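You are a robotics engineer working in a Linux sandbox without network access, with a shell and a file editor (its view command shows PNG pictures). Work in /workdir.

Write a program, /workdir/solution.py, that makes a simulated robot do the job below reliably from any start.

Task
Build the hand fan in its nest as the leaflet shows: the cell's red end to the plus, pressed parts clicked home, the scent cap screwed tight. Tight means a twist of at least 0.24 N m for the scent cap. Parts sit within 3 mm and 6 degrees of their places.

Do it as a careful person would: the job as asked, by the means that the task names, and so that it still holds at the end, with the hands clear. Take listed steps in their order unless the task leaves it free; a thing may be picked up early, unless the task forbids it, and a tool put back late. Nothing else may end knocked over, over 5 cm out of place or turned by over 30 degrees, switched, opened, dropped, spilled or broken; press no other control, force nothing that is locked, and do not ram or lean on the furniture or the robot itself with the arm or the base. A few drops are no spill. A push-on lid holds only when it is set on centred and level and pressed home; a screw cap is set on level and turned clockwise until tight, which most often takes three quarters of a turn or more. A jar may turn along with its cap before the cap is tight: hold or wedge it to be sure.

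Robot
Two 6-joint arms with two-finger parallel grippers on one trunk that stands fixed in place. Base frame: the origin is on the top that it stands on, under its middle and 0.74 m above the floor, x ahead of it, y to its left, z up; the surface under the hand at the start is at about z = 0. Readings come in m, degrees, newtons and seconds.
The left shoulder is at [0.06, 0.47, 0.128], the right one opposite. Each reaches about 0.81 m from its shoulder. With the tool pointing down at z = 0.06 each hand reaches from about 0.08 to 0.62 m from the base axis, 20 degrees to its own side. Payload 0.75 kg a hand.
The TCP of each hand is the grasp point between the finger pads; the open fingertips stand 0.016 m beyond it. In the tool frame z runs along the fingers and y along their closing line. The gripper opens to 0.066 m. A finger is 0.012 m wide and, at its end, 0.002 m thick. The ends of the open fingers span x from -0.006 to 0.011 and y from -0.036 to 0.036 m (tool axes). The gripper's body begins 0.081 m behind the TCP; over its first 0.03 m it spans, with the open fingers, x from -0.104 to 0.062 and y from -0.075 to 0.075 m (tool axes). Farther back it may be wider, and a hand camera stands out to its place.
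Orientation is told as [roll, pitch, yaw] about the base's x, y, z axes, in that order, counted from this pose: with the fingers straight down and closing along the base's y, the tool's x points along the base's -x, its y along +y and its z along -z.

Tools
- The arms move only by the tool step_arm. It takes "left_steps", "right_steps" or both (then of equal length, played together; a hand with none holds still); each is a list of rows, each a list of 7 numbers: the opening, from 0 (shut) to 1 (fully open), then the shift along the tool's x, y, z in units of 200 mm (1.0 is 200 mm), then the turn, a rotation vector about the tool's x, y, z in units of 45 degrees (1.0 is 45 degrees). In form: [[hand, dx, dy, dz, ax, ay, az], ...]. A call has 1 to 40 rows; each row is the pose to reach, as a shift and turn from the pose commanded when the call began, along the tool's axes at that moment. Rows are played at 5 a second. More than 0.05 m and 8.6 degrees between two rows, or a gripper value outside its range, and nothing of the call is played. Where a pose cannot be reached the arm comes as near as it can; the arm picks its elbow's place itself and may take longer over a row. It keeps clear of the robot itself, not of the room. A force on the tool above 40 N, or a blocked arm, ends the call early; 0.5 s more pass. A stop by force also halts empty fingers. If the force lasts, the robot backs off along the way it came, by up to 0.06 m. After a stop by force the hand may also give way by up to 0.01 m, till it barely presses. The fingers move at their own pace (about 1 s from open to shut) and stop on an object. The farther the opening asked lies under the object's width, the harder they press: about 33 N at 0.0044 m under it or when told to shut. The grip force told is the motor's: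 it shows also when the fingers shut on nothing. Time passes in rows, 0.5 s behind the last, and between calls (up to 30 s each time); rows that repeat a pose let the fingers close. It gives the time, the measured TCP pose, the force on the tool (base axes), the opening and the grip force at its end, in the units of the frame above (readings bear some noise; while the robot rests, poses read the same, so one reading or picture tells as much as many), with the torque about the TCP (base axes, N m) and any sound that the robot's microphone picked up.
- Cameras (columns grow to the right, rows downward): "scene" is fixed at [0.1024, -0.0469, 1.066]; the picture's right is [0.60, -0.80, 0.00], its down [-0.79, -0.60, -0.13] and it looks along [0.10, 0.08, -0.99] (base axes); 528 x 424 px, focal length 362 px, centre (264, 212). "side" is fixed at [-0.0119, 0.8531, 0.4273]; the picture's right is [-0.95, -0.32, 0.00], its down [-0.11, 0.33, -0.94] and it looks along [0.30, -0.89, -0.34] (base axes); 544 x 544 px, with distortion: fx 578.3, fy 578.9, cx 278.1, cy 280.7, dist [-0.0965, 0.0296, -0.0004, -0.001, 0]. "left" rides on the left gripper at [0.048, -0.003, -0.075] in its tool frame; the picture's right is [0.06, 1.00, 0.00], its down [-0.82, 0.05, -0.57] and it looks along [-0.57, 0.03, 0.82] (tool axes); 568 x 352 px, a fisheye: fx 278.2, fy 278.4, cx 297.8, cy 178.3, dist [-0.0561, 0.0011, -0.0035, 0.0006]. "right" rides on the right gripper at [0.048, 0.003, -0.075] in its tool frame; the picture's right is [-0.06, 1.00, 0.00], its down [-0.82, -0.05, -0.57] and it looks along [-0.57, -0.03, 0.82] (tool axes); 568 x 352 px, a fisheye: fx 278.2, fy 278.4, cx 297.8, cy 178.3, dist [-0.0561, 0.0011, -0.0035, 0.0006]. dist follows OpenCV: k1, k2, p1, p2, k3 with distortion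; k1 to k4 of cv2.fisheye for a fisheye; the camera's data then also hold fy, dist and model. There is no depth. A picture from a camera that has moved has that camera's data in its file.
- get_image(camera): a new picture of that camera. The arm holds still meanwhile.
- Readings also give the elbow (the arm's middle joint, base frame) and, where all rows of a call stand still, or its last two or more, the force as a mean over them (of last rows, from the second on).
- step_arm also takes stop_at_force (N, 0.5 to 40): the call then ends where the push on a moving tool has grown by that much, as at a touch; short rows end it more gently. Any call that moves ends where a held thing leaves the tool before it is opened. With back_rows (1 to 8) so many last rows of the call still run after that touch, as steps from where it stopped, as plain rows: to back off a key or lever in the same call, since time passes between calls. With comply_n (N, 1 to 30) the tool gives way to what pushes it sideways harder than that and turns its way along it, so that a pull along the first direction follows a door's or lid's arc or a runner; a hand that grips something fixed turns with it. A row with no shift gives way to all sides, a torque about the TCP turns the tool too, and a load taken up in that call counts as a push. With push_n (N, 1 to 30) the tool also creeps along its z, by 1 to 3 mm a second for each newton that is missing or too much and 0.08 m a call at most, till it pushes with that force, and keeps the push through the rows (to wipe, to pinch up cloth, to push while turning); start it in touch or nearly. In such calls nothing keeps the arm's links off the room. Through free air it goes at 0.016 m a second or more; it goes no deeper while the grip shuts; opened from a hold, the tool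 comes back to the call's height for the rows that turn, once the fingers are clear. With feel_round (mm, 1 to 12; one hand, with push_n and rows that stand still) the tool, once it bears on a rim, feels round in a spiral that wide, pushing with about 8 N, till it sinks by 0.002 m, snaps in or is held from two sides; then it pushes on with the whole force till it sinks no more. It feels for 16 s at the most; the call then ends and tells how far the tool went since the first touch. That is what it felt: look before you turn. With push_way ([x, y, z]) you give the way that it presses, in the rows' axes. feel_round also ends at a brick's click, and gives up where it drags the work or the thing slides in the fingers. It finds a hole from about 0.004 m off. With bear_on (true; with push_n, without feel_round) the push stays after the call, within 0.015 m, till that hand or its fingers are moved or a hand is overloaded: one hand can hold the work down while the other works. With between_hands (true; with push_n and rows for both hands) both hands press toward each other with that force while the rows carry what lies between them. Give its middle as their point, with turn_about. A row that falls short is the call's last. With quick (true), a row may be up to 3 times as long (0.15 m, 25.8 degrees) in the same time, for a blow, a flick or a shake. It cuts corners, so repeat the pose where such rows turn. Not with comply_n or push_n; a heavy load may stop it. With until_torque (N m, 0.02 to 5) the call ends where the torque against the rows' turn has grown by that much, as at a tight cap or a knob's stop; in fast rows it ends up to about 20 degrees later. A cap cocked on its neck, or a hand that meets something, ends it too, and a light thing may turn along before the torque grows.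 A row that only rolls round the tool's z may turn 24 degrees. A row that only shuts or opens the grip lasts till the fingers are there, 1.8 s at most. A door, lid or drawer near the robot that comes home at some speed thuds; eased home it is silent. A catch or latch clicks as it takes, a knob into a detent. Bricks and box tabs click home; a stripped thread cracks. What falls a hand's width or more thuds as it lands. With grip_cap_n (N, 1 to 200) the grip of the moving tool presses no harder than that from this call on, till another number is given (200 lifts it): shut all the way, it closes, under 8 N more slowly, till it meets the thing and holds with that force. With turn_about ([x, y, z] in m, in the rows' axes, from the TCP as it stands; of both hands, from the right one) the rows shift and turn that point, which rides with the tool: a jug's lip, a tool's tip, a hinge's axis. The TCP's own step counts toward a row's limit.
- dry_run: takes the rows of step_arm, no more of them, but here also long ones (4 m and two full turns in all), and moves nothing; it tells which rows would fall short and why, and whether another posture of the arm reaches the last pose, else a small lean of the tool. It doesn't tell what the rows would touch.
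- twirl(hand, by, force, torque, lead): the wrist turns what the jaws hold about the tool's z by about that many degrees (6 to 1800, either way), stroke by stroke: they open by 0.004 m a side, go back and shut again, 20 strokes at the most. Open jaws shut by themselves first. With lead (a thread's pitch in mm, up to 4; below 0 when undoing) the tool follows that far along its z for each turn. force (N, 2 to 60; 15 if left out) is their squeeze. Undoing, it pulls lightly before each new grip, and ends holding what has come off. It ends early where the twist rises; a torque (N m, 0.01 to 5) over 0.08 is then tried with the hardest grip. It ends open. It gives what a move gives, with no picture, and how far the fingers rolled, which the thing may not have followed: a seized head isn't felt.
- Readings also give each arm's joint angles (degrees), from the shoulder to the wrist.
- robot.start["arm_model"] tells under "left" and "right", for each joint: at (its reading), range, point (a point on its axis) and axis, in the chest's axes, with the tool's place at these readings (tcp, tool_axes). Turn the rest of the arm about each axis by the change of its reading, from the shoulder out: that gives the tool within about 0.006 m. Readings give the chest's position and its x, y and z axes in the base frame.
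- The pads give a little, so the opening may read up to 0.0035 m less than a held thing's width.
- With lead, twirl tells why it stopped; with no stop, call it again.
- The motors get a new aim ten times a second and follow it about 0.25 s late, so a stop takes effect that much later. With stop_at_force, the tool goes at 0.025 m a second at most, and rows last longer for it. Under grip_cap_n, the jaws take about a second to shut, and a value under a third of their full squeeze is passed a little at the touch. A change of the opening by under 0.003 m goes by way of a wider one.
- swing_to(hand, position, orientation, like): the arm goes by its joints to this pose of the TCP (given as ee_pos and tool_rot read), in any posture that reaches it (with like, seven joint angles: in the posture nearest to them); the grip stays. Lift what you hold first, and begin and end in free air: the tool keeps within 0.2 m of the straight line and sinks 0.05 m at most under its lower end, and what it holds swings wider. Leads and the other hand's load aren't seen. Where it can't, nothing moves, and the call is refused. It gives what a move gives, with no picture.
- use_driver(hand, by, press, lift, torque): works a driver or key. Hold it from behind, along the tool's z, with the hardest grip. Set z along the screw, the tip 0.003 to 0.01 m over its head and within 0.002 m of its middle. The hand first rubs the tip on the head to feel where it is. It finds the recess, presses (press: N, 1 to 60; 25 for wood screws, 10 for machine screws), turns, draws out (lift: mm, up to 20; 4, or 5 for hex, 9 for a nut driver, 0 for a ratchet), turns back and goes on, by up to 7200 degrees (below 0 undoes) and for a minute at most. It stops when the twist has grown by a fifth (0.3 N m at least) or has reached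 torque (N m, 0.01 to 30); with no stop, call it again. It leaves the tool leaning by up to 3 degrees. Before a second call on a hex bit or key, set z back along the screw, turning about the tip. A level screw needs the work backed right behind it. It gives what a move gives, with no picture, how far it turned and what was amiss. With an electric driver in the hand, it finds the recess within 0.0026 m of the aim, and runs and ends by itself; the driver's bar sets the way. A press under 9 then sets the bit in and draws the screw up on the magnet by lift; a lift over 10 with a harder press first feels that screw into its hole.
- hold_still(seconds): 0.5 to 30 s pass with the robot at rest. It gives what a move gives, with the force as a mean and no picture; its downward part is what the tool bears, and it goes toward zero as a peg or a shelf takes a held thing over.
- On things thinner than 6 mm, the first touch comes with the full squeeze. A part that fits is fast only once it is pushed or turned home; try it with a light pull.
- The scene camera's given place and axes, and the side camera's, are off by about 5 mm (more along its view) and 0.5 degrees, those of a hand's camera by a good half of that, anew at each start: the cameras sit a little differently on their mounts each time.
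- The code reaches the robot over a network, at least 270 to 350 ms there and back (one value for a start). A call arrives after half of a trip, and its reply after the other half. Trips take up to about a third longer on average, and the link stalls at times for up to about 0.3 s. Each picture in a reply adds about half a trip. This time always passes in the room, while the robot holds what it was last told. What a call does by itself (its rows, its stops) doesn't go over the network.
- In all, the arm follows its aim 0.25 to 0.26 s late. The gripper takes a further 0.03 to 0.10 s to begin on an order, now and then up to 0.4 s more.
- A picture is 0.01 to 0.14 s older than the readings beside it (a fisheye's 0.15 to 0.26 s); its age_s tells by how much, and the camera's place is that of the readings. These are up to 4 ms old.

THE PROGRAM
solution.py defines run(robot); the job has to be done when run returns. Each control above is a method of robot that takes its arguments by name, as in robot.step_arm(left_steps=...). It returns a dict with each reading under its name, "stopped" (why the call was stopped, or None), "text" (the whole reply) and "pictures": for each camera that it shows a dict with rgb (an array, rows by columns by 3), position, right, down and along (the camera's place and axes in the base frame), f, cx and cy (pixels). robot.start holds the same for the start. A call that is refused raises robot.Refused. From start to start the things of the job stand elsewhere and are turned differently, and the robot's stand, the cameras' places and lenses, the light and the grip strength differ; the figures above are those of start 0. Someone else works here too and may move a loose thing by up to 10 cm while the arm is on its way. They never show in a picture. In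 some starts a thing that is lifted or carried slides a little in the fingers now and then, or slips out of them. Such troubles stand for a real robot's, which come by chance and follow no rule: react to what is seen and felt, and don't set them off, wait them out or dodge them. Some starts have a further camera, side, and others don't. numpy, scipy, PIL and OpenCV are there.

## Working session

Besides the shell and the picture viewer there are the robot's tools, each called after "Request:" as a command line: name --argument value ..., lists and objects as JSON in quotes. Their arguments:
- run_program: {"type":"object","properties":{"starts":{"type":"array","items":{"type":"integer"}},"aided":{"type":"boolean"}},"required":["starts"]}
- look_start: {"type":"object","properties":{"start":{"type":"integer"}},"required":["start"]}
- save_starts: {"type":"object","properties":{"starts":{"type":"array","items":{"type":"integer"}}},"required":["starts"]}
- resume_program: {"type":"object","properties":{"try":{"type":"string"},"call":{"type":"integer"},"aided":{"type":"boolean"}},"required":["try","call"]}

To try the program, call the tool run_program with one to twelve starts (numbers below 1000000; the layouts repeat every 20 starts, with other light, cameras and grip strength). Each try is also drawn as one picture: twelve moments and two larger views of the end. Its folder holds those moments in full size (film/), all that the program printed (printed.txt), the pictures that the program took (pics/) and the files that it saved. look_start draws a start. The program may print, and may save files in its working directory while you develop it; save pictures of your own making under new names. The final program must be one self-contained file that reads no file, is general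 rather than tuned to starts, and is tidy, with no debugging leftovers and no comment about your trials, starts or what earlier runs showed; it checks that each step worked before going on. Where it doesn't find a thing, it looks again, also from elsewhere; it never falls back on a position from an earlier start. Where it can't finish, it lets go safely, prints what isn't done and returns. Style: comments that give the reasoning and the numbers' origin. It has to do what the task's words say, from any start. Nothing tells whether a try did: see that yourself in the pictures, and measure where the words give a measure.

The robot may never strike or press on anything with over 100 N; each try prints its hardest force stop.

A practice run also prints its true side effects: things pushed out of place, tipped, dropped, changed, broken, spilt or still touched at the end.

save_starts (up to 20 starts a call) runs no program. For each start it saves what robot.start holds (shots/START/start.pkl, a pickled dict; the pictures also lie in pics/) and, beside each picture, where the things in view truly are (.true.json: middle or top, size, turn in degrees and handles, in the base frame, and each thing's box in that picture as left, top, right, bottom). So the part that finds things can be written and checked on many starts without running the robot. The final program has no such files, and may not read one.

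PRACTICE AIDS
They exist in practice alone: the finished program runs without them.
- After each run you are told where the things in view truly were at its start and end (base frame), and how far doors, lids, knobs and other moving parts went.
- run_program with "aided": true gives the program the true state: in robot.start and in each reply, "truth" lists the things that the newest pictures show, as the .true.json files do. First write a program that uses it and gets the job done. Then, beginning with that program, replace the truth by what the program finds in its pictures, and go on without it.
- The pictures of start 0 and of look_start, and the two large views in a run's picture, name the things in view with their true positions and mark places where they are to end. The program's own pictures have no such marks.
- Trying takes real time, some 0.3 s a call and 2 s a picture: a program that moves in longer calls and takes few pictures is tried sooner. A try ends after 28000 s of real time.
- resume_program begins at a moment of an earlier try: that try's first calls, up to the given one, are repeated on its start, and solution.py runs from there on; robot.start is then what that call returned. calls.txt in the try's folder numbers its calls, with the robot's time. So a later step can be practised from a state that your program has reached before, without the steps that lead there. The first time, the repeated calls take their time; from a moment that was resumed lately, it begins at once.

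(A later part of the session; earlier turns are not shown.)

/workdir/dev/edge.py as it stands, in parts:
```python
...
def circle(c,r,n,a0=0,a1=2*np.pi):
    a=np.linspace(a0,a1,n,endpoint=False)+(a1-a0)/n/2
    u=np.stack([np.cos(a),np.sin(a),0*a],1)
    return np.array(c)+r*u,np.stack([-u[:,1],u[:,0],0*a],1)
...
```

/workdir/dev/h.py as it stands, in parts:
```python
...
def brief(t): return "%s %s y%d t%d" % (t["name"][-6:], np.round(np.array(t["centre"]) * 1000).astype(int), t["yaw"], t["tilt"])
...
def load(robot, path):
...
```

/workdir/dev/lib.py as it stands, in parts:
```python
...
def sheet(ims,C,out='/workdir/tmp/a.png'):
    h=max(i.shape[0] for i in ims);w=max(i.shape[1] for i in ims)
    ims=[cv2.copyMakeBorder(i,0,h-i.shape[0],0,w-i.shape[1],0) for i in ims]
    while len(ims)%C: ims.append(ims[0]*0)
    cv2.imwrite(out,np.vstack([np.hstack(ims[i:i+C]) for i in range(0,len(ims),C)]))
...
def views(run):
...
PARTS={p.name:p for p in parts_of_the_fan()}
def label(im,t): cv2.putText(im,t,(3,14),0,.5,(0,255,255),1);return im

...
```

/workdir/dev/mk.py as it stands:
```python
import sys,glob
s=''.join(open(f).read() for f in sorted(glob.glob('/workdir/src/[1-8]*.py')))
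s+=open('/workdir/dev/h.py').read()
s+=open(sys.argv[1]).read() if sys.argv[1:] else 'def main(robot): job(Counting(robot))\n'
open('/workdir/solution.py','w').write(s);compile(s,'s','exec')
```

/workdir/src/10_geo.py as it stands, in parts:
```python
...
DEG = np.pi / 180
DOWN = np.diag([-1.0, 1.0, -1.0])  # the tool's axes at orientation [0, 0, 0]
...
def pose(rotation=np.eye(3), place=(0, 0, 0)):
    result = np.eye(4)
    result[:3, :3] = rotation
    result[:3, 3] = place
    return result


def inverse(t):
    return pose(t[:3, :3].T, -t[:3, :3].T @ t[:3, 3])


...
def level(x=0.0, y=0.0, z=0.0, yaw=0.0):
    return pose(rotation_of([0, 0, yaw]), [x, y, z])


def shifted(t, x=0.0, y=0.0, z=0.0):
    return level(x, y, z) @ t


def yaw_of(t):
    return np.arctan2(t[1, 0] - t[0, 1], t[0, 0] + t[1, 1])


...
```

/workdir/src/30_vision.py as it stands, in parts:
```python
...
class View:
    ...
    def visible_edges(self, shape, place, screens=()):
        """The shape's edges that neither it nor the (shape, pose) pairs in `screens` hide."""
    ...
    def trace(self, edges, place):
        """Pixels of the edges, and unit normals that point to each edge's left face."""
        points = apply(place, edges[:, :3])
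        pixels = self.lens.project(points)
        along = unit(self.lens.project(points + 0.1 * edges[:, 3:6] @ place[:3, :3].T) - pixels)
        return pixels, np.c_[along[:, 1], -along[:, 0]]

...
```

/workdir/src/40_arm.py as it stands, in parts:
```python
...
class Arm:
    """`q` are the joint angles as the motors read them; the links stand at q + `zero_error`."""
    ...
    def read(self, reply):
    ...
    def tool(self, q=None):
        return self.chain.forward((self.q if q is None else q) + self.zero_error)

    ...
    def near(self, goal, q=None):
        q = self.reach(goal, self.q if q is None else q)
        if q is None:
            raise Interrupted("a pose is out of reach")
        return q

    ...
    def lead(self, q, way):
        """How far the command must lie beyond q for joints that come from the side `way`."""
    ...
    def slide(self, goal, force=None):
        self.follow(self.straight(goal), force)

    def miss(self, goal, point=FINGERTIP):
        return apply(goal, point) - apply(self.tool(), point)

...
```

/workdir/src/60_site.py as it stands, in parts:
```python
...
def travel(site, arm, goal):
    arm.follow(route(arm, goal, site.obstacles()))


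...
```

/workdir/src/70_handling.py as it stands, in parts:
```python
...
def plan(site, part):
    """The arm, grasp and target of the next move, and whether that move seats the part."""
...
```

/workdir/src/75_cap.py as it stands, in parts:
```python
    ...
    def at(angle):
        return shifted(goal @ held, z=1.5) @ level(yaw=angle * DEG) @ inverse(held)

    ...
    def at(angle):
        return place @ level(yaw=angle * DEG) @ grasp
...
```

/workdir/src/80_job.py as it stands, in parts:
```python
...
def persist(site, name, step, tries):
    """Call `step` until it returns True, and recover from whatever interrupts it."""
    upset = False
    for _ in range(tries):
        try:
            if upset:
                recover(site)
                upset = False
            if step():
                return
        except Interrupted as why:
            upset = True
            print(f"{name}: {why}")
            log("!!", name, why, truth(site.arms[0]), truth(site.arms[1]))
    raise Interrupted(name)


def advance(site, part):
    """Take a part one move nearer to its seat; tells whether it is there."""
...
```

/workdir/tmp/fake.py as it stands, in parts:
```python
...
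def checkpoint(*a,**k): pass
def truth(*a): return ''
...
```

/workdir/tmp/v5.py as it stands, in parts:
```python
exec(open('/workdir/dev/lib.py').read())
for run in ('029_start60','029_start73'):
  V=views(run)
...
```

```bash
cd /workdir && cat > tmp/v6.py <<'E'
exec(open('/workdir/dev/lib.py').read())
ims=[]
for run,ids in (('029_start41',(53,83,99)),('029_start73',(120,121)),('029_start71',(25,))):
  V=views(run)
  for i in ids:
    v=V[i]; im=v.rgb[...,::-1].copy(); part=PARTS[v.name.replace(' held','')]
    for pl,col in ((v.place,(0,0,255)),(inverse(v.camera)@v.expected,(0,255,255))):
        for p in v.trace(v.visible_edges(part.shape,pl),pl)[0]: cv2.circle(im,tuple(np.round(p).astype(int).tolist()),0,col,-1)
    ims.append(label(im,f'{run[-2:]} {i} {v.name}')); print(run,i,v.call,v.side,v.tool[:3,3],np.degrees(v.q),'yaw',round(np.degrees(yaw_of(v.tool@pose(DOWN)))))
sheet(ims,3)
E
python3 tmp/v6.py; grep -A200 "## scent cap" runs/029_start60/notes.txt | grep "turn" | head -60 | sed 's/.*\[\(.*\)\].*/\1/' | awk '{printf "%s ", $3} END {print ""}';  grep "turn " runs/029_start73/notes.txt | sed 's/.*\[\(.*\)\].*/\1/' | awk '{printf "%s ", $3} END {print ""}'
```

```text
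029_start41 53 291 left [559.68 325.49  60.45] [ 7.54 39.16 64.95 23.78 80.26 69.77] yaw 71
029_start41 83 485 left [141.73  -2.31  55.14] [78.84 29.18 81.28  4.2  70.17 -5.69] yaw -80
029_start41 99 606 right [386.58 -25.09  60.95] [ 51.07  39.11  63.72   7.39  71.82 -50.38] yaw 100
029_start73 120 570 right [ 462.21 -119.34   58.58] [41.7  40.99 60.29 -0.9  79.33 61.61] yaw -21
029_start73 121 576 right [ 465.39 -117.69   40.57] [41.75 42.42 61.18 -1.27 76.6  61.5 ] yaw -21
029_start71 25 113 right [ 248.78 -161.37   65.16] [ 58.89   9.37 110.66  -1.03  60.22  60.79] yaw -1
0.98 0.74 0.33 0.17 -0.06 -0.22 -0.65 -0.15 0.06 -0.47 -0.71 -1.05 -0.55 -0.94 -1.36 -1.61 -1.95 -0.44 -0.23 -0.65 -1.21 -1.15 1.23 1.35 0.82 0.77 0.54 0.05 -0.14 -0.27 -0.41 -0.46 -0.84 -1.03 -1.05 -1.32 -1.34 -0.44 -0.72 -1.14 -1.1 -1.25 -1.26 -1.52 -0.94 -1.11 -1.44 -0.56 -0.75 -1.16 -1.41 -1.94 0.64 0.46 0.22 -0.03 -0.47 -1.15 -1.22 -1.55 
1.78 2.09 2.06 2.18 -0.31 -0.3 -0.38 -0.26 -0.1 0.06 0.08 0.69 0.8 0.93 0.95 1.08 1.24 1.16 0.2 0.27 0.42 0.53 0.56 0.65 0.86 -2.15 -2.14 -2.11 -0.97 -1.84 -1.97 -1.74 -0.11 -0.11 -0.17 -0.14 -0. 0.06 0.17 0.58 0.69 0.43 0.57 0.77 0.94 1.07 -0.31 -0.11 -0.18 -0.15 0.07 
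```

View /workdir/tmp/a.png

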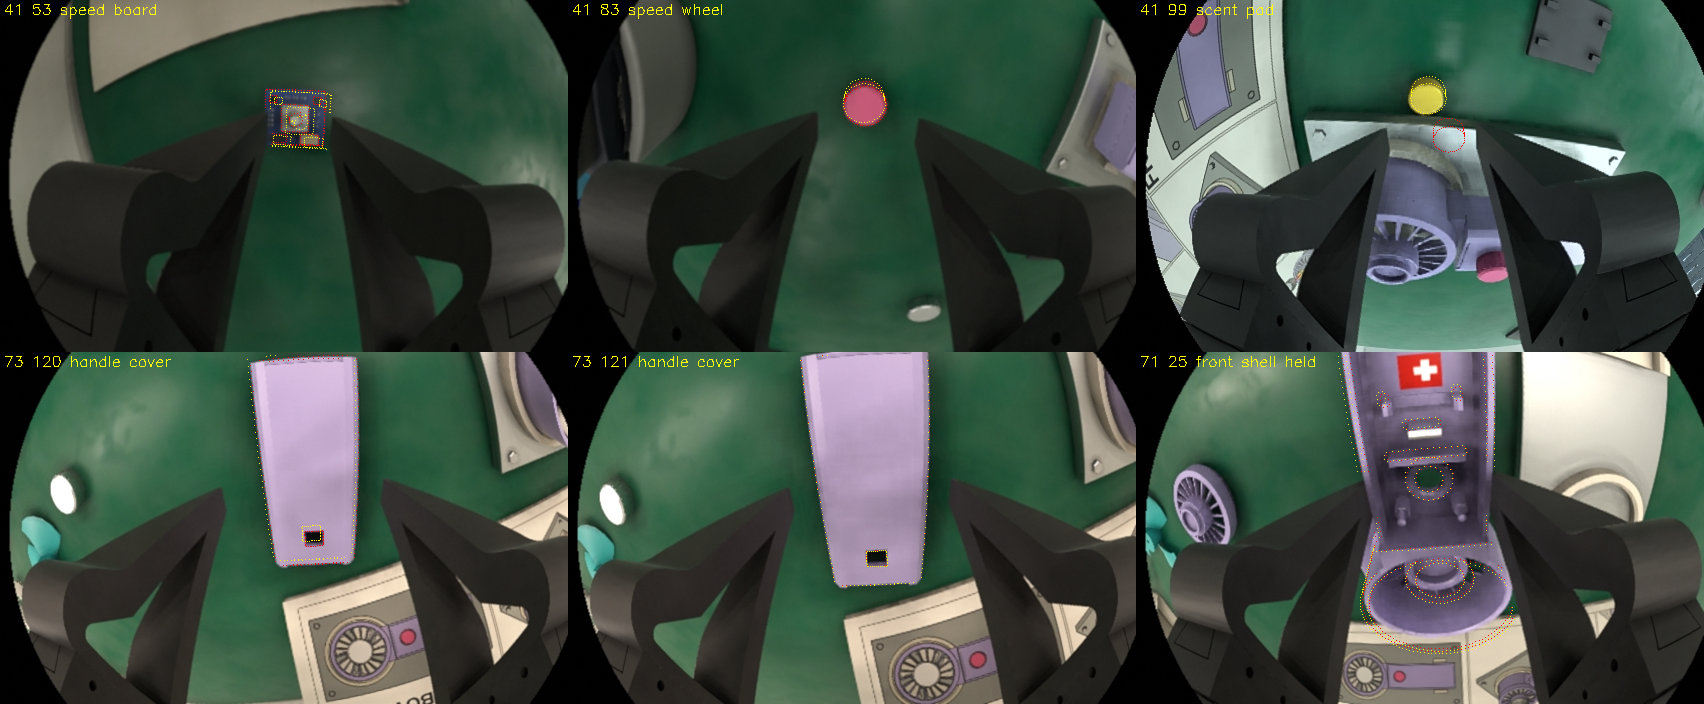

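```bash
cd /workdir && cat >> dev/h.py <<'E'
TRACE = []
_slide = Arm.slide
def _traced(self, goal, force=None):
    try: _slide(self, goal, force)
    finally: TRACE.append((self.robot.n, force, -self.miss(goal), self.force.copy(), np.degrees(self.learnt[:3]).ravel()))
Arm.slide = _traced
def trace(n=8):
    for t in TRACE[-n:]: log("      ~", *t)
E
python3 - <<'E'
s=open('/workdir/src/80_job.py').read()
s=s.replace('''            log("!!", name, why, truth(site.arms[0]), truth(site.arms[1]))
''','''            log("!!", name, why, truth(site.arms[0]), truth(site.arms[1]), trace(8 * ("get to" in str(why)) or 1))
''');open('/workdir/src/80_job.py','w').write(s)
E
sed -i 's/^def truth(\*a): return .*/&\ndef trace(*a): pass/' tmp/fake.py
cat > dev/exp_cap2.py <<'E'
def things(arm):
    arm.robot.get_image(camera=arm.side)
    return [brief(t) for t in arm.robot.last if t['name'] in ('back grille','scent cap')]
_regrip=regrip
def regrip(arm,cap,at,a,b):
    log('   --',things(arm)); n=len(TRACE); f=_regrip(arm,cap,at,a,b); log('   gripped',-arm.miss(at(b)),arm.force,things(arm)); return f
def main(robot):
    site,_=load(robot,'/workdir/runs/029_start60/state_done9.pkl'); cap=site.parts[-1]
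    global log
    _log=log
    def log(*a):
        if a and a[0]=='    turn': a=a+(TRACE[-1][3],)
        _log(*a)
    global inspect
    def inspect(*a): raise SystemError
    advance(site,cap); checkpoint(site,'capped')
E
python3 dev/mk.py dev/exp_cap2.py
```

```text
(no output)
```

Request:
resume_program --try "029_start60" --call 545 --aided true

```text
start 60: the program ran to its end; ended at 1076 s after 211 calls; force stops 0; side effects: none; picture: runs/030_start60/film.png
truly, at the start (base frame, m): front shell middle [0.235, 0.301, 0.017], turned -147.0 degrees; power key middle [0.28, -0.138, 0.006], turned 158.0 degrees; speed board middle [0.262, 0.021, 0.014], turned 163.0 degrees; scent pad middle [0.358, -0.074, 0.005], turned -142.0 degrees; motor middle [0.423, 0.172, 0.014], turned -49.0 degrees; five-blade impeller middle [0.371, 0.265, 0.008], turned 64.0 degrees; short cell middle [0.322, 0.146, 0.009], turned -118.0 degrees; handle cover middle [0.468, -0.125, 0.01], turned -81.0 degrees; speed wheel middle [0.232, -0.316, 0.006], turned -128.0 degrees; back grille middle [0.474, -0.227, 0.015], turned -76.0 degrees; scent cap middle [0.316, -0.191, 0.007], turned 106.0 degrees; short cell rest middle [0.37, -0.125, 0.004], turned 0.0 degrees; three-blade propeller middle [0.434, -0.419, 0.01], turned -70.0 degrees; speed knob middle [0.33, -0.45, 0.007], turned -90.0 degrees; hand fan leaflet middle [0.639, -0.01, 0.133], turned -90.0 degrees; battery lid middle [0.325, -0.535, 0.009], turned -88.0 degrees
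truly, at the end (base frame, m): front shell middle [0.397, -0.01, 0.027], turned -91.0 degrees; power key middle [0.394, -0.01, 0.028], turned 99.0 degrees; speed board middle [0.394, -0.01, 0.049], turned -91.0 degrees; scent pad middle [0.449, -0.011, 0.068], turned 134.0 degrees; motor middle [0.45, -0.011, 0.03], turned -71.0 degrees; five-blade impeller middle [0.45, -0.011, 0.042], turned 29.0 degrees; short cell middle [0.344, -0.01, 0.037], turned -91.0 degrees; handle cover middle [0.361, -0.01, 0.046], turned -90.0 degrees; speed wheel middle [0.394, -0.01, 0.061], turned -28.0 degrees; back grille middle [0.45, -0.011, 0.053], turned -59.0 degrees; scent cap middle [0.45, -0.011, 0.07], turned 63.0 degrees; short cell rest middle [0.37, -0.125, 0.004], turned 0.0 degrees; hand fan leaflet middle [0.639, -0.01, 0.133], turned -90.0 degrees; three-blade propeller middle [0.434, -0.419, 0.01], turned -70.0 degrees
```

```bash
cd /workdir && grep -A200 "press 4" runs/030_start60/notes.txt | sed 's/  */ /g' | cut -c1-130 | awk '!/--/' | head -75
```

```text
 press 4 [ 0.03 -0.99 3.39] [-5. -6.3 7.9] []
 turn 0 -15 0.15 inf [ 0.48 -0.65 1.74] 29.0 [-6. -8. 3.4]
 turn 15 -30 0.16 inf [ 0.47 -0.6 1.5 ] 29.0 [ -7.9 -11.8 3.3]
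 gripped [-0.34 -1.42 -6.02] [-2.89 -3.61 -0.45] ['grille [449 -10 53] y-16 t0', 'nt cap [449 -10 73] y76 t0']
 turn 30 45 0.26 0.09 [-0.26 -1.62 -5.58] 28.8 [11.9 11.4 -0.9]
 turn 45 30 0.11 0.09 [ 0.12 -1.53 -6.26] 28.7 [ 8.2 7.1 -0.2]
 turn 60 15 0.20 0.09 [-0.3 -1.55 -5.57] 28.8 [11.1 11.3 0. ]
 turn 75 0 0.14 0.09 [-0.52 -1.41 -5.3 ] 28.8 [ -7.6 -10.3 -2.3]
 turn 90 -15 0.22 0.09 [-1.09 -1.42 -5.34] 28.7 [ -7.3 -12.2 -3.5]
 turn 105 -30 0.17 0.09 [-0.9 -0.71 -6.26] 28.6 [ -9.2 -13. -2.1]
 gripped [ 0.15 -0.01 0.36] [-7.67 -8.21 -0.22] ['grille [450 -10 53] y-30 t0', 'nt cap [450 -10 72] y-13 t0']
 turn 120 45 0.07 0.10 [ 0.58 -0.38 0.29] 28.6 [10.4 9.9 2. ]
 turn 135 30 0.08 0.10 [ 0.74 -0.31 0.19] 28.6 [ 9.9 10.9 1.3]
 turn 150 15 0.10 0.10 [ 0.78 -0.45 0.02] 28.6 [9.9 9.7 0.9]
 turn 165 0 0.11 0.10 [ 0.95 -0.21 -0.11] 28.6 [ -8.6 -11.8 -0.5]
 turn 180 -15 0.06 0.10 [ 0.86 -0.37 -0.47] 28.6 [ -7.3 -10.2 0.1]
 turn 195 -30 0.16 0.10 [ 0.77 -0.47 -0.7 ] 28.6 [ -6.5 -10.7 0.3]
 gripped [0.17 0.18 0.17] [-7.39 -8. -0.45] ['grille [450 -10 53] y-30 t0', 'nt cap [450 -10 72] y-103 t0']
 turn 210 45 0.09 0.06 [ 0.82 -0.4 0.01] 29.1 [11.9 11.6 1.8]
 turn 225 30 0.11 0.06 [ 0.54 -0.82 -0.1 ] 29.1 [ 9.6 8.6 -0.4]
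 turn 240 15 0.13 0.06 [ 0.47 -0.64 -0.29] 29.1 [ 9.2 10.9 1. ]
 turn 255 0 0.09 0.06 [ 0.38 -0.62 -0.59] 29.1 [ -8.4 -10.3 0.3]
 turn 270 -15 0.09 0.06 [ 0.33 -0.87 -0.86] 29.1 [ -6.5 -10.9 0.2]
 turn 285 -30 0.09 0.06 [ 0.29 -1.18 -1.18] 29.1 [ -6.9 -11.6 0.6]
 gripped [-0.12 -0.42 2.05] [ 0.44 0.05 -0.54] ['grille [450 -11 53] y-30 t0', 'nt cap [450 -11 72] y167 t0']
 turn 300 45 0.10 0.07 [ 0.68 -0.2 1.81] 28.9 [11.3 10.6 2.2]
 turn 315 30 0.10 0.07 [ 0.95 -0.24 1.82] 28.9 [10.3 9.9 2.1]
 turn 330 15 0.12 0.07 [ 1.1 -0.48 1.63] 28.9 [ 9.2 10. 3.3]
 turn 345 0 0.07 0.07 [ 1.09 -0.63 1.38] 28.9 [ -6.5 -10.4 1.3]
 turn 360 -15 0.12 0.07 [ 1.32 -0.3 0.94] 28.9 [-5.9 -9.1 1.2]
 turn 375 -30 0.09 0.07 [ 1.32 -0.49 0.71] 28.9 [ -7.5 -12.4 1.1]
 gripped [-0.68 -1.49 0.69] [ 2.59 2.07 -0.13] ['grille [449 -10 54] y-30 t0', 'nt cap [449 -11 72] y78 t0']
 turn 390 45 0.03 0.10 [ 0.01 -1.04 -0.29] 28.5 [11.3 9.5 1.7]
 turn 405 30 0.09 0.10 [-0.04 -1.39 -0.37] 28.5 [10.2 9.3 1.3]
 turn 420 15 0.10 0.10 [-0.23 -0.96 -0.46] 28.5 [10.3 11.6 0.6]
 turn 435 0 0.06 0.10 [ 0.02 -0.83 -0.9 ] 28.5 [ -7.9 -11.3 0.5]
 turn 450 -15 0.08 0.10 [ 0.09 -0.53 -1.04] 28.5 [ -7.4 -11.2 0.3]
 turn 465 -30 0.17 0.10 [ 0.3 0.37 -1.18] 28.5 [-1.7 -1.5 0.8]
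 gripped [-0.48 1.05 0.47] [-8.72 -7.99 -0.54] ['grille [449 -9 53] y-30 t0', 'nt cap [449 -9 71] y-12 t0']
 turn 480 45 0.11 0.01 [0.29 0.2 0.61] 28.7 [11.5 11.1 1. ]
 turn 495 30 0.10 0.01 [0.4 0.03 0.52] 28.7 [10.4 11.9 0.4]
 turn 510 15 0.11 0.01 [ 0.58 -0.4 0.22] 28.7 [ 9.5 11.3 -0.6]
 turn 525 0 0.10 0.01 [ 0.68 -0.75 -0.01] 28.7 [-6.2 -8.6 -0.1]
 turn 540 -15 0.09 0.01 [ 0.62 -0.64 -0.26] 28.7 [ -4.7 -10.1 -0.7]
 turn 555 -30 0.11 0.01 [ 0.57 -0.9 -0.49] 28.7 [ -8.5 -12.8 0.2]
 gripped [ 0.3 -0.81 0.2 ] [ 7.53 7.34 -0.54] ['grille [450 -11 53] y-30 t0', 'nt cap [450 -11 70] y-101 t0']
 turn 570 45 0.07 0.09 [ 1.31 -0.21 0.1 ] 28.9 [11.7 11. 1.6]
 turn 585 30 0.07 0.09 [ 1.48 -0.15 -0.08] 28.9 [9.8 9.3 1.1]
 turn 600 15 0.06 0.09 [ 1.37 -0.92 -0.18] 28.9 [9.6 9.9 0.2]
 turn 615 0 0.12 0.09 [ 1.01 -1.15 -0.49] 28.9 [-6.8 -9.9 -0.5]
 turn 630 -15 0.13 0.09 [ 0.93 -1.36 -0.76] 28.9 [ -7.1 -11.3 0.7]
 turn 645 -30 0.07 0.09 [ 0.72 -1.49 -0.78] 28.9 [ -6.9 -12.7 -0.4]
 gripped [0.44 0.4 0.15] [11.67 11.52 0.53] ['grille [450 -10 53] y-30 t0', 'nt cap [450 -10 70] y169 t0']
 turn 660 45 0.14 0.08 [ 0.59 0.4 -0.01] 28.8 [11. 11.5 1. ]
 turn 675 30 0.10 0.08 [ 0.7 -0.55 0.02] 28.8 [10.2 11.7 1. ]
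 turn 690 15 0.06 0.08 [ 0.62 -0.8 -0.28] 28.8 [11.8 11.8 0.9]
 turn 705 0 0.22 0.08 [ 0.7 -1.1 -0.51] 28.8 [-4.8 -8.5 0. ]
 turn 720 -15 0.34 0.08 [ 0.93 -1.01 -0.97] 28.8 [ -8.3 -12.1 0. ]
 turn 735 -30 0.29 0.08 [ 1.01 -0.98 -0.99] 28.5 [ -7. -11.9 0.5]
 gripped [-0.82 0.88 0.39] [-7.92 -7.15 -0.15] ['grille [449 -11 53] y-44 t0', 'nt cap [449 -11 70] y85 t1']
 turn 750 45 0.35 0.08 [ 0.27 -0.17 0.9 ] 28.7 [12.8 11.7 1.7]
 turn 765 30 0.32 0.08 [ 0.63 -1.01 1.22] 28.8 [10.9 10.3 1.8]
== checkpoint capped call 756
cpu 5.900821163
```

```bash
cd /workdir && cat > dev/exp_settle.py <<'E'
REC=[]
def main(robot):
    site,_=load(robot,'/workdir/runs/029_start60/state_done9.pkl'); cap=site.parts[-1]; arm=site.arms[1]
    _f=Arm.follow
    def follow(self,path,force=None,**o):
        q0,c0=self.q.copy(),self.command.copy(); _f(self,path,force,**o)
        REC.append(dict(q0=q0,c0=c0,goal=np.array(path[-1]),c=self.command.copy(),q=self.q.copy(),n=len(path),force=force,learnt=self.learnt.copy(),sag=self.lead(path[-1],0),F=self.force.copy()))
    Arm.follow=follow
    _,grasp,target,_=plan(site,cap)
    def at(a): return shifted(target,z=25)@level(yaw=a*DEG)@grasp
    travel(site,arm,at(0))
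    for k in range(5):
        for a in (-15,-30): arm.slide(at(a),0)
        path=[arm.q]
        for a in np.linspace(-30,65,14): path.append(arm.near(at(a),path[-1]))
        arm.follow(path[1:],0)
        for i in range(8):
            arm.slide(at(60)); r=REC[-1]
            log(k,i,-arm.miss(at(60)),'want',np.degrees(r['goal']-r['q0'])[:3],'did',np.degrees(r['q']-r['q0'])[:3],'c-q',np.degrees(r['c']-r['q'])[:3],'sag',np.degrees(r['sag'])[1:3],'fr',np.degrees(arm.lead(arm.q,1)-arm.lead(arm.q,0))[:3])
    log(np.degrees(arm.q)); pickle.dump(REC,open('rec.pkl','wb'))
E
python3 dev/mk.py dev/exp_settle.py
```

```text
(no output)
```

Request:
resume_program --try "029_start60" --call 545

```text
start 60: the program ran to its end; ended at 881 s after 56 calls; force stops 0; side effects: none; picture: runs/031_start60/film.png
truly, at the start (base frame, m): front shell middle [0.235, 0.301, 0.017], turned -147.0 degrees; power key middle [0.28, -0.138, 0.006], turned 158.0 degrees; speed board middle [0.262, 0.021, 0.014], turned 163.0 degrees; scent pad middle [0.358, -0.074, 0.005], turned -142.0 degrees; motor middle [0.423, 0.172, 0.014], turned -49.0 degrees; five-blade impeller middle [0.371, 0.265, 0.008], turned 64.0 degrees; short cell middle [0.322, 0.146, 0.009], turned -118.0 degrees; handle cover middle [0.468, -0.125, 0.01], turned -81.0 degrees; speed wheel middle [0.232, -0.316, 0.006], turned -128.0 degrees; back grille middle [0.474, -0.227, 0.015], turned -76.0 degrees; scent cap middle [0.316, -0.191, 0.007], turned 106.0 degrees; short cell rest middle [0.37, -0.125, 0.004], turned 0.0 degrees; three-blade propeller middle [0.434, -0.419, 0.01], turned -70.0 degrees; speed knob middle [0.33, -0.45, 0.007], turned -90.0 degrees; hand fan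 leaflet middle [0.639, -0.01, 0.133], turned -90.0 degrees; battery lid middle [0.325, -0.535, 0.009], turned -88.0 degrees
truly, at the end (base frame, m): front shell middle [0.397, -0.009, 0.027], turned -90.0 degrees; scent pad middle [0.45, -0.009, 0.069], turned 176.0 degrees; motor middle [0.45, -0.009, 0.03], turned -70.0 degrees; five-blade impeller middle [0.45, -0.01, 0.042], turned 30.0 degrees; handle cover middle [0.361, -0.01, 0.046], turned -89.0 degrees; speed wheel middle [0.394, -0.009, 0.061], turned -27.0 degrees; back grille middle [0.45, -0.009, 0.053], turned -16.0 degrees; scent cap middle [0.316, -0.191, 0.007], turned 106.0 degrees; short cell rest middle [0.37, -0.125, 0.004], turned 0.0 degrees; hand fan leaflet middle [0.639, -0.01, 0.133], turned -90.0 degrees; three-blade propeller middle [0.434, -0.419, 0.01], turned -70.0 degrees
```

```bash
cd /workdir && sed 's/  */ /g' runs/031_start60/notes.txt | cut -c1-170
```

```text
 plan 2.0197143518150154 2.019664858731733
0 0 [ 1.62 -1.48 0.67] want [ 0.45 -2.43 4.43] did [ 0.14 -2.45 4.4 ] c-q [ 0.38 -2.21 -0.13] sag [-1.38 -0.63] fr [0.16 0.84 0.48]
0 1 [ 0.79 -1.3 -0.36] want [0.31 0.02 0.03] did [ 0.23 -0.08 0.25] c-q [ 0.29 -2.13 -0.39] sag [-1.38 -0.69] fr [0.16 0.84 0.48]
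0 2 [ 0.67 0.2 -0.36] want [ 0.08 0.11 -0.23] did [ 0.08 0.33 -0.59] c-q [ 0.23 -0.76 -0.81] sag [-1.43 -0.61] fr [0.16 0.84 0.48]
0 3 [ 0.71 0.3 -0.27] want [-0. -0.22 0.36] did [ 0.03 0.03 -0.09] c-q [ 0.2 -2.53 0.32] sag [-1.43 -0.61] fr [0.16 0.84 0.48]
0 4 [ 0.61 0.2 -0.17] want [-0.03 -0.25 0.45] did [ 0. -0.03 0.04] c-q [ 0.2 -2.49 0.27] sag [-1.43 -0.61] fr [0.16 0.84 0.48]
0 5 [0.51 0.2 0.03] want [-0.03 -0.22 0.41] did [ 0.01 -0.02 0. ] c-q [ 0.19 -2.47 0.27] sag [-1.43 -0.61] fr [0.16 0.84 0.48]
0 6 [0.41 0.21 0.13] want [-0.04 -0.2 0.4 ] did [ 0.01 -0.04 0.06] c-q [ 0.18 -2.43 0.21] sag [-1.43 -0.61] fr [0.16 0.84 0.48]
0 7 [-0.32 -1.04 0.35] want [-0.05 -0.16 0.35] did [-0.04 -0.08 0.07] c-q [-0.11 -2.35 0.15] sag [-1.43 -0.61] fr [0.16 0.84 0.48]
1 0 [ 0.65 -1.36 0.05] want [ 0.23 -1.38 2.73] did [ 0.1 -1.52 2.97] c-q [ 0.36 -2.13 -0.38] sag [-1.4 -0.67] fr [0.17 0.84 0.47]
1 1 [-0.11 -1.27 -1.66] want [ 0.13 0.14 -0.24] did [ 0.12 -0.17 0.6 ] c-q [ 0.28 -0.25 -1.98] sag [-1.33 -0.84] fr [0.17 0.84 0.48]
1 2 [ 0.72 -0.56 0.13] want [ 0.01 0.31 -0.85] did [-0.01 0.14 -0.58] c-q [ 0.29 -0.32 -1.59] sag [-1.3 -0.89] fr [0.17 0.84 0.48]
1 3 [ 0.74 -0.09 1.41] want [ 0.02 0.16 -0.27] did [ 0.05 0.11 -0.46] c-q [ 0.24 -0.4 -1.18] sag [-1.29 -0.86] fr [0.17 0.85 0.48]
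1 4 [ 0.64 0.14 -2.66] want [-0.03 0.05 0.19] did [-0. 0.16 0.48] c-q [ 0.24 -0.55 -0.66] sag [-1.31 -0.91] fr [0.17 0.84 0.48]
1 5 [-0.12 0.64 2.93] want [-0.03 -0.1 -0.29] did [ 0.02 -0.05 -0.94] c-q [ 0.22 -2.21 -0.73] sag [-1.31 -0.8 ] fr [0.17 0.84 0.48]
1 6 [-0.53 0.55 0.34] want [-0.04 -0.06 0.65] did [ 0.02 -0.02 0.51] c-q [-0.13 -2.2 -0.18] sag [-1.31 -0.77] fr [0.17 0.84 0.48]
1 7 [-0.35 0.15 -0.75] want [-0.07 -0.04 0.14] did [-0.05 0.01 0.19] c-q [-0.08 -2.2 -0.35] sag [-1.31 -0.78] fr [0.17 0.84 0.48]
2 0 [ 0.93 0.01 -0.16] want [ 0.17 -2.61 5.02] did [ 0.09 -2.25 4.37] c-q [ 0.35 -2.52 0.35] sag [-1.39 -0.65] fr [0.17 0.85 0.48]
2 1 [ 0.55 -0.76 -0.36] want [ 0.08 -0.36 0.65] did [ 0.06 -0.17 0.29] c-q [ 0.29 -2.43 0.18] sag [-1.42 -0.59] fr [0.17 0.85 0.48]
2 2 [ 0.13 -1.06 -0.16] want [ 0.02 -0.19 0.36] did [-0.01 -0.03 0.01] c-q [ 0.29 -2.44 0.24] sag [-1.42 -0.59] fr [0.17 0.85 0.48]
2 3 [ 0.13 -1.16 0.34] want [ 0.02 -0.16 0.34] did [-0.01 -0.06 0.02] c-q [ 0.3 -2.38 0.22] sag [-1.42 -0.59] fr [0.17 0.85 0.48]
2 4 [ 0.15 -1.06 0.64] want [ 0.03 -0.1 0.33] did [ 0.01 -0.02 -0.01] c-q [ 0.29 -2.35 0.23] sag [-1.42 -0.59] fr [0.17 0.85 0.48]
2 5 [ 0.05 -0.76 0.64] want [ 0.02 -0.08 0.33] did [ 0.03 0.01 -0.02] c-q [ 0.26 -2.37 0.25] sag [-1.42 -0.59] fr [0.17 0.85 0.48]
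2 6 [-0.04 -0.76 0.93] want [-0.01 -0.09 0.36] did [ 0.01 -0.03 0. ] c-q [ 0.25 -2.34 0.25] sag [-1.42 -0.59] fr [0.17 0.85 0.48]
2 7 [-0.05 -0.74 1.63] want [-0.02 -0.06 0.36] did [-0.01 -0.07 0. ] c-q [ 0.27 -2.27 0.25] sag [-1.42 -0.59] fr [0.17 0.85 0.48]
3 0 [ 1.55 -0.49 -0.15] want [ 0.23 -1.55 2.97] did [ 0.09 -1.15 2.24] c-q [ 0.42 -2.68 0.63] sag [-1.51 -0.44] fr [0.17 0.86 0.49]
3 1 [ 1.23 -0.13 -0.29] want [ 0.15 -0.4 0.73] did [ 0.17 -0.22 0.39] c-q [ 0.24 -2.55 0.39] sag [-1.54 -0.37] fr [0.17 0.86 0.49]
3 2 [-0.23 1.26 0.25] want [-0.03 -0.19 0.35] did [ 0.05 -0.05 0.08] c-q [ 0.19 -2.53 0.38] sag [-1.54 -0.37] fr [0.17 0.86 0.49]
3 3 [-1.07 0.01 -0.34] want [-0.08 -0.13 0.26] did [-0.01 -0.14 0.31] c-q [-0.13 -2.4 0.07] sag [-1.54 -0.38] fr [0.17 0.86 0.49]
3 4 [0.68 0.45 3.2 ] want [-0.07 0. -0.05] did [-0.01 -0.05 -0.55] c-q [-0.12 -2.34 -0.37] sag [-1.54 -0.29] fr [0.17 0.86 0.48]
3 5 [0.32 0.34 0.53] want [-0.05 0.05 0.51] did [0. 0.06 0.39] c-q [-0.12 -0.69 0.3 ] sag [-1.54 -0.27] fr [0.17 0.86 0.48]
3 6 [-0.23 -0.32 -3.85] want [-0.06 -0. 0.12] did [0. 0.16 0.47] c-q [-0.13 -0.85 -0.14] sag [-1.57 -0.33] fr [0.17 0.85 0.48]
3 7 [-0.49 0.05 4.42] want [-0.06 -0.17 -0.35] did [ 0.01 -0.9 0.22] c-q [-0.14 -1.69 -1.38] sag [-1.45 -0.43] fr [0.17 0.85 0.49]
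4 0 [1.16 0.06 0.35] want [ 0.18 -1.84 3.37] did [ 0.07 -1.54 2.77] c-q [ 0.38 -2.6 0.66] sag [-1.51 -0.31] fr [0.17 0.85 0.49]
4 1 [0.8 0.27 0.24] want [ 0.11 -0.3 0.6 ] did [ 0.07 -0.22 0.44] c-q [ 0.3 -2.43 0.34] sag [-1.52 -0.28] fr [0.17 0.85 0.49]
4 2 [-0.35 -0.62 -0.34] want [ 0.04 -0.07 0.16] did [-0. -0.33 0.72] c-q [ 0.3 -2.11 -0.35] sag [-1.48 -0.38] fr [0.17 0.85 0.49]
4 3 [ 0.53 -0.39 0.94] want [ 0.04 0.26 -0.56] did [-0.01 -0.06 -0.11] c-q [ 0.32 -0.3 -1.31] sag [-1.48 -0.45] fr [0.17 0.85 0.5 ]
4 4 [ 0.08 -0.24 0.14] want [ 0.05 0.32 -0.45] did [ 0.03 0.19 -0.22] c-q [ 0.28 -0.49 -1.18] sag [-1.45 -0.49] fr [0.17 0.85 0.5 ]
4 5 [0.4 0.08 0.25] want [ 0.02 0.13 -0.23] did [-0. 0.13 -0.25] c-q [ 0.29 -0.59 -0.96] sag [-1.45 -0.49] fr [0.17 0.85 0.5 ]
4 6 [0.41 0.28 0.24] want [0.03 0. 0.02] did [ 0.01 0.05 -0.09] c-q [ 0.28 -0.65 -0.87] sag [-1.45 -0.49] fr [0.17 0.85 0.5 ]
4 7 [-0.47 -0.83 0.45] want [ 0.01 -0.05 0.12] did [ 0.01 0.01 -0.12] c-q [ 0.27 -2.36 0.25] sag [-1.45 -0.45] fr [0.17 0.85 0.5 ]
[ 44.81 46.95 40.73 15.69 80.02 -57.2 ]
cpu 2.4200151210000005
```

```bash
cd /workdir && ls -la src dev tmp | head -100 && wc -l src/*.py dev/h.py && cat dev/mk.py dev/h.py
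```

```text
dev:
total 76
drwxr-xr-x 2 agent agent 4096 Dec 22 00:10 .
drwxr-xr-x 9 agent agent 4096 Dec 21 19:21 ..
-rw-r--r-- 1 agent agent  914 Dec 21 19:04 arm0.py
-rw-r--r-- 1 agent agent 7786 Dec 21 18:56 edge.py
-rw-r--r-- 1 agent agent 2455 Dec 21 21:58 exp.py
-rw-r--r-- 1 agent agent 2553 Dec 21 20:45 exp_board.py
-rw-r--r-- 1 agent agent 4345 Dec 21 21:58 exp_cap.py
-rw-r--r-- 1 agent agent  657 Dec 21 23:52 exp_cap2.py
-rw-r--r-- 1 agent agent  664 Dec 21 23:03 exp_hand.py
-rw-r--r-- 1 agent agent 1186 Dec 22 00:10 exp_settle.py
-rw-r--r-- 1 agent agent 1746 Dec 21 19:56 exp_steps.py
-rw-r--r-- 1 agent agent 3722 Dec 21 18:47 geo.py
-rw-r--r-- 1 agent agent 4594 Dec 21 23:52 h.py
-rw-r--r-- 1 agent agent 6752 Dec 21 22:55 lib.py
-rw-r--r-- 1 agent agent  286 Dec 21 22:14 mk.py

src:
total 120
drwxr-xr-x 2 agent agent  4096 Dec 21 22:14 .
drwxr-xr-x 9 agent agent  4096 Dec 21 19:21 ..
-rw-r--r-- 1 agent agent  2329 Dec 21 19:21 10_geo.py
-rw-r--r-- 1 agent agent  7073 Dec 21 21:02 20_shape.py
-rw-r--r-- 1 agent agent  5885 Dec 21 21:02 25_parts.py
-rw-r--r-- 1 agent agent  3651 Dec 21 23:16 27_catalogue.py
-rw-r--r-- 1 agent agent  8701 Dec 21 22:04 30_vision.py
-rw-r--r-- 1 agent agent 13064 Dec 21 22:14 40_arm.py
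-rw-r--r-- 1 agent agent  4321 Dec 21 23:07 50_hand.py
-rw-r--r-- 1 agent agent  9174 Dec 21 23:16 60_site.py
-rw-r--r-- 1 agent agent 10268 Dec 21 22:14 65_survey.py
-rw-r--r-- 1 agent agent 15186 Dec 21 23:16 70_handling.py
-rw-r--r-- 1 agent agent  6469 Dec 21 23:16 75_cap.py
-rw-r--r-- 1 agent agent  2524 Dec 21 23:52 80_job.py

tmp:
total 86708
drwxr-xr-x 2 agent agent     4096 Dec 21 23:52 .
drwxr-xr-x 9 agent agent     4096 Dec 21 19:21 ..
-rw-r--r-- 1 agent agent  1499697 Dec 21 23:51 a.png
-rw-r--r-- 1 agent agent  1557945 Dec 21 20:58 b.png
-rw-r--r-- 1 agent agent     3478 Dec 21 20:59 ba2.py
-rw-r--r-- 1 agent agent  2939248 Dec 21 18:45 c.png
-rw-r--r-- 1 agent agent      691 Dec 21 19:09 crop.py
-rw-r--r-- 1 agent agent     1363 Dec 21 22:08 det.py
-rw-r--r-- 1 agent agent     1678 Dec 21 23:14 f0.txt
-rw-r--r-- 1 agent agent     1681 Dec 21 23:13 f1.txt
-rw-r--r-- 1 agent agent      531 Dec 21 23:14 f11.py
-rw-r--r-- 1 agent agent     2976 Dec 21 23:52 fake.py
-rw-r--r-- 1 agent agent     2533 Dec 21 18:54 fing.py
-rw-r--r-- 1 agent agent     1269 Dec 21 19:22 fit_shell.py
-rw-r--r-- 1 agent agent     1795 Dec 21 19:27 fit_shell2.py
-rw-r--r-- 1 agent agent      517 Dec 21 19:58 j.py
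-rw-r--r-- 1 agent agent      746 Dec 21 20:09 j2.py
-rw-r--r-- 1 agent agent      597 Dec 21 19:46 k.py
-rw-r--r-- 1 agent agent     1377 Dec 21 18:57 kin.py
-rw-r--r-- 1 agent agent     1260 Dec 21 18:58 kin2.py
-rw-r--r-- 1 agent agent      735 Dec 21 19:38 lay.py
-rw-r--r-- 1 agent agent      759 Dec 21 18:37 m.py
-rw-r--r-- 1 agent agent      725 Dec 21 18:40 mont.py
-rw-r--r-- 1 agent agent     3253 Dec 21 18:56 nest.py
-rw-r--r-- 1 agent agent     3460 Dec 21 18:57 nest9.pkl
-rw-r--r-- 1 agent agent     1673 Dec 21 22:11 o1
-rw-r--r-- 1 agent agent     1235 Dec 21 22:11 o2
-rw-r--r-- 1 agent agent     2264 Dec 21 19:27 p1.py
-rw-r--r-- 1 agent agent     1414 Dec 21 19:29 p2.py
-rw-r--r-- 1 agent agent      782 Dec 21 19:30 p3.py
-rw-r--r-- 1 agent agent      920 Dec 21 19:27 parts0.py
-rw-r--r-- 1 agent agent      980 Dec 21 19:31 rep.py
-rw-r--r-- 1 agent agent  3295519 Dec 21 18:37 sc0.png
-rw-r--r-- 1 agent agent  3272181 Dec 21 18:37 sc10.png
-rw-r--r-- 1 agent agent     3322 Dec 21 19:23 shellposes.pkl
-rw-r--r-- 1 agent agent 76040668 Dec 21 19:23 shellviews.pkl
-rw-r--r-- 1 agent agent     1045 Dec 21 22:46 sum.py
-rw-r--r-- 1 agent agent      563 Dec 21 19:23 sw.py
-rw-r--r-- 1 agent agent     1371 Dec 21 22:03 t.py
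-rw-r--r-- 1 agent agent     2084 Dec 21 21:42 two.py
-rw-r--r-- 1 agent agent     1263 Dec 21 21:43 two2.py
-rw-r--r-- 1 agent agent     1619 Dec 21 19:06 v.py
-rw-r--r-- 1 agent agent      395 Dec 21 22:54 v1.py
-rw-r--r-- 1 agent agent      988 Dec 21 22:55 v2.py
-rw-r--r-- 1 agent agent     1100 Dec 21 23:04 v3.py
-rw-r--r-- 1 agent agent      813 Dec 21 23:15 v4.py
-rw-r--r-- 1 agent agent      425 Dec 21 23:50 v5.py
-rw-r--r-- 1 agent agent      636 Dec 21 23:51 v6.py
   91 src/10_geo.py
  140 src/20_shape.py
  116 src/25_parts.py
   66 src/27_catalogue.py
  161 src/30_vision.py
  265 src/40_arm.py
   96 src/50_hand.py
  200 src/60_site.py
  209 src/65_survey.py
  334 src/70_handling.py
  149 src/75_cap.py
   68 src/80_job.py
   68 dev/h.py
 1963 total
import sys,glob
s=''.join(open(f).read() for f in sorted(glob.glob('/workdir/src/[1-8]*.py')))
s+=open('/workdir/dev/h.py').read()
s+=open(sys.argv[1]).read() if sys.argv[1:] else 'def main(robot): job(Counting(robot))\n'
open('/workdir/solution.py','w').write(s);compile(s,'s','exec')


import pickle, os, time, traceback
VIEWS = []; TRUTH = {}; SITE = []
LOG = open('notes.txt', 'w', buffering=1)
def log(*a): print(*a, file=LOG)
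class Counting:
    def __init__(s, robot, n=0):
        s._r, s.n, s.start, s.Refused, s.last = robot, n, robot.start, robot.Refused, []
    def __getattr__(s, k):
        f = getattr(s._r, k)
        def g(**kw):
            s.n += 1
            r = f(**kw)
            if k == 'get_image' and 'truth' in r:
                s.last = r['truth']['things'] if isinstance(r['truth'], dict) else r['truth']
                for t in s.last: TRUTH[t["name"]] = t
            extra = [l for l in r.get("text", "").splitlines() if ": " in l and l.split(":")[0].replace("left_","").replace("right_","") not in KNOWN]
            if (extra or r.get("stopped")) and k != "get_image": log("   [%d]" % s.n, k, r.get("stopped"), extra)
            return r
        return g
KNOWN = {"left joints allow a turn about the tool's z of","right joints allow a turn about the tool's z of","time","ee_pos","tool_rot","force","torque","width","grasp_force","joint angles","elbow","chest position","chest axes","mean force"}
def brief(t): return "%s %s y%d t%d" % (t["name"][-6:], np.round(np.array(t["centre"]) * 1000).astype(int), t["yaw"], t["tilt"])
def truth(arm):
    if not TRUTH: return ""
    arm.robot.get_image(camera=arm.side)
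    todo = [p.name for p in SITE[0].parts if not p.fitted][:1] or ["scent cap", "back grille"]
    return [brief(t) for t in arm.robot.last if t["name"] in todo]
def note(name, arm, view, shape, fit, expected):
    VIEWS.append(dict(name=name, side=arm.side, rgb=view.rgb, lens=view.lens.__dict__, usable=np.packbits(view.usable), camera=view.camera, place=fit and fit.place, q=arm.q.copy(), mount=arm.mount, width=arm.width, expected=expected, call=arm.robot.n, truth=arm.robot.last, tool=arm.tool(), load=arm.load and (arm.load[0].name, arm.load[1]), fitted=[p.fitted for p in SITE[0].parts]))
    if fit is None: return
    d = to_twist(inverse(expected) @ view.camera @ fit.place) * [1,1,1,57.3,57.3,57.3]
    todo = [p.name for p in SITE[0].parts if not p.fitted][:1]
    log("  v%d %s %s sup %.2f n %d" % (len(VIEWS)-1, arm.side[0], name, fit.support, fit.count), d, *[brief(t) for t in arm.robot.last if t["name"] in todo and name not in ("nest", "work")])
def checkpoint(site, part, **more):
    tag = part if isinstance(part, str) else "done%d" % site.parts.index(part)
    st = dict(arms=[{k: v for k, v in a.__dict__.items() if k not in ("robot", "reply", "chain", "load")} for a in site.arms], loads=[a.load and (site.parts.index(a.load[0]), a.load[1]) for a in site.arms],
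              parts=[(p.place, p.fitted, p.seat) for p in site.parts], nest=site.nest, start={k: v for k, v in site.arms[0].robot.start.items() if k != "pictures"},
              fixtures=[(type(s).__name__, s.__dict__, p) for s, p in site.fixtures], n=site.arms[0].robot.n, more=more, surveys=site.surveys,
              sightings=[(a.side, q, f.__dict__) for a, q, f in site.sightings])
    pickle.dump(st, open("state_%s.pkl" % tag, "wb")); log("== checkpoint", tag, "call", st["n"])
def load(robot, path):
    st = pickle.load(open(path, "rb")); r = Counting(robot, st["n"]); r.start = st["start"]
    site = Site(r)
    for a, d, l in zip(site.arms, st["arms"], st["loads"]): a.__dict__.update(d); a.load = l and (site.parts[l[0]], l[1])
    for p, (place, fitted, seat) in zip(site.parts, st["parts"]): p.place, p.fitted = place, fitted
    site.nest, site.surveys, site.fixtures = st["nest"], st["surveys"], []
    for kind, d, p in st["fixtures"]:
        s = object.__new__(globals()[kind]); s.__dict__.update(d); site.fixtures.append((s, p))
    site.sightings = [(site.arms[side == "right"], q, Fit(**f)) for side, q, f in st["sightings"]]
    return site, st["more"]
_init = Site.__init__
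def _site_init(self, robot): _init(self, robot); SITE[:] = [self]
Site.__init__ = _site_init
job = run
def run(robot):
    np.set_printoptions(suppress=True, linewidth=190, precision=2, legacy="1.25"); t0 = time.process_time()
    try: main(robot)
    except Exception: log(traceback.format_exc()); print("CRASH", traceback.format_exc()[-300:])
    finally: pickle.dump(VIEWS, open("views.pkl", "wb")); log("cpu", time.process_time() - t0)
TRACE = []
_slide = Arm.slide
def _traced(self, goal, force=None):
    try: _slide(self, goal, force)
    finally: TRACE.append((self.robot.n, force, -self.miss(goal), self.force.copy(), np.degrees(self.learnt[:3]).ravel()))
Arm.slide = _traced
def trace(n=8):
    for t in TRACE[-n:]: log("      ~", *t)
```

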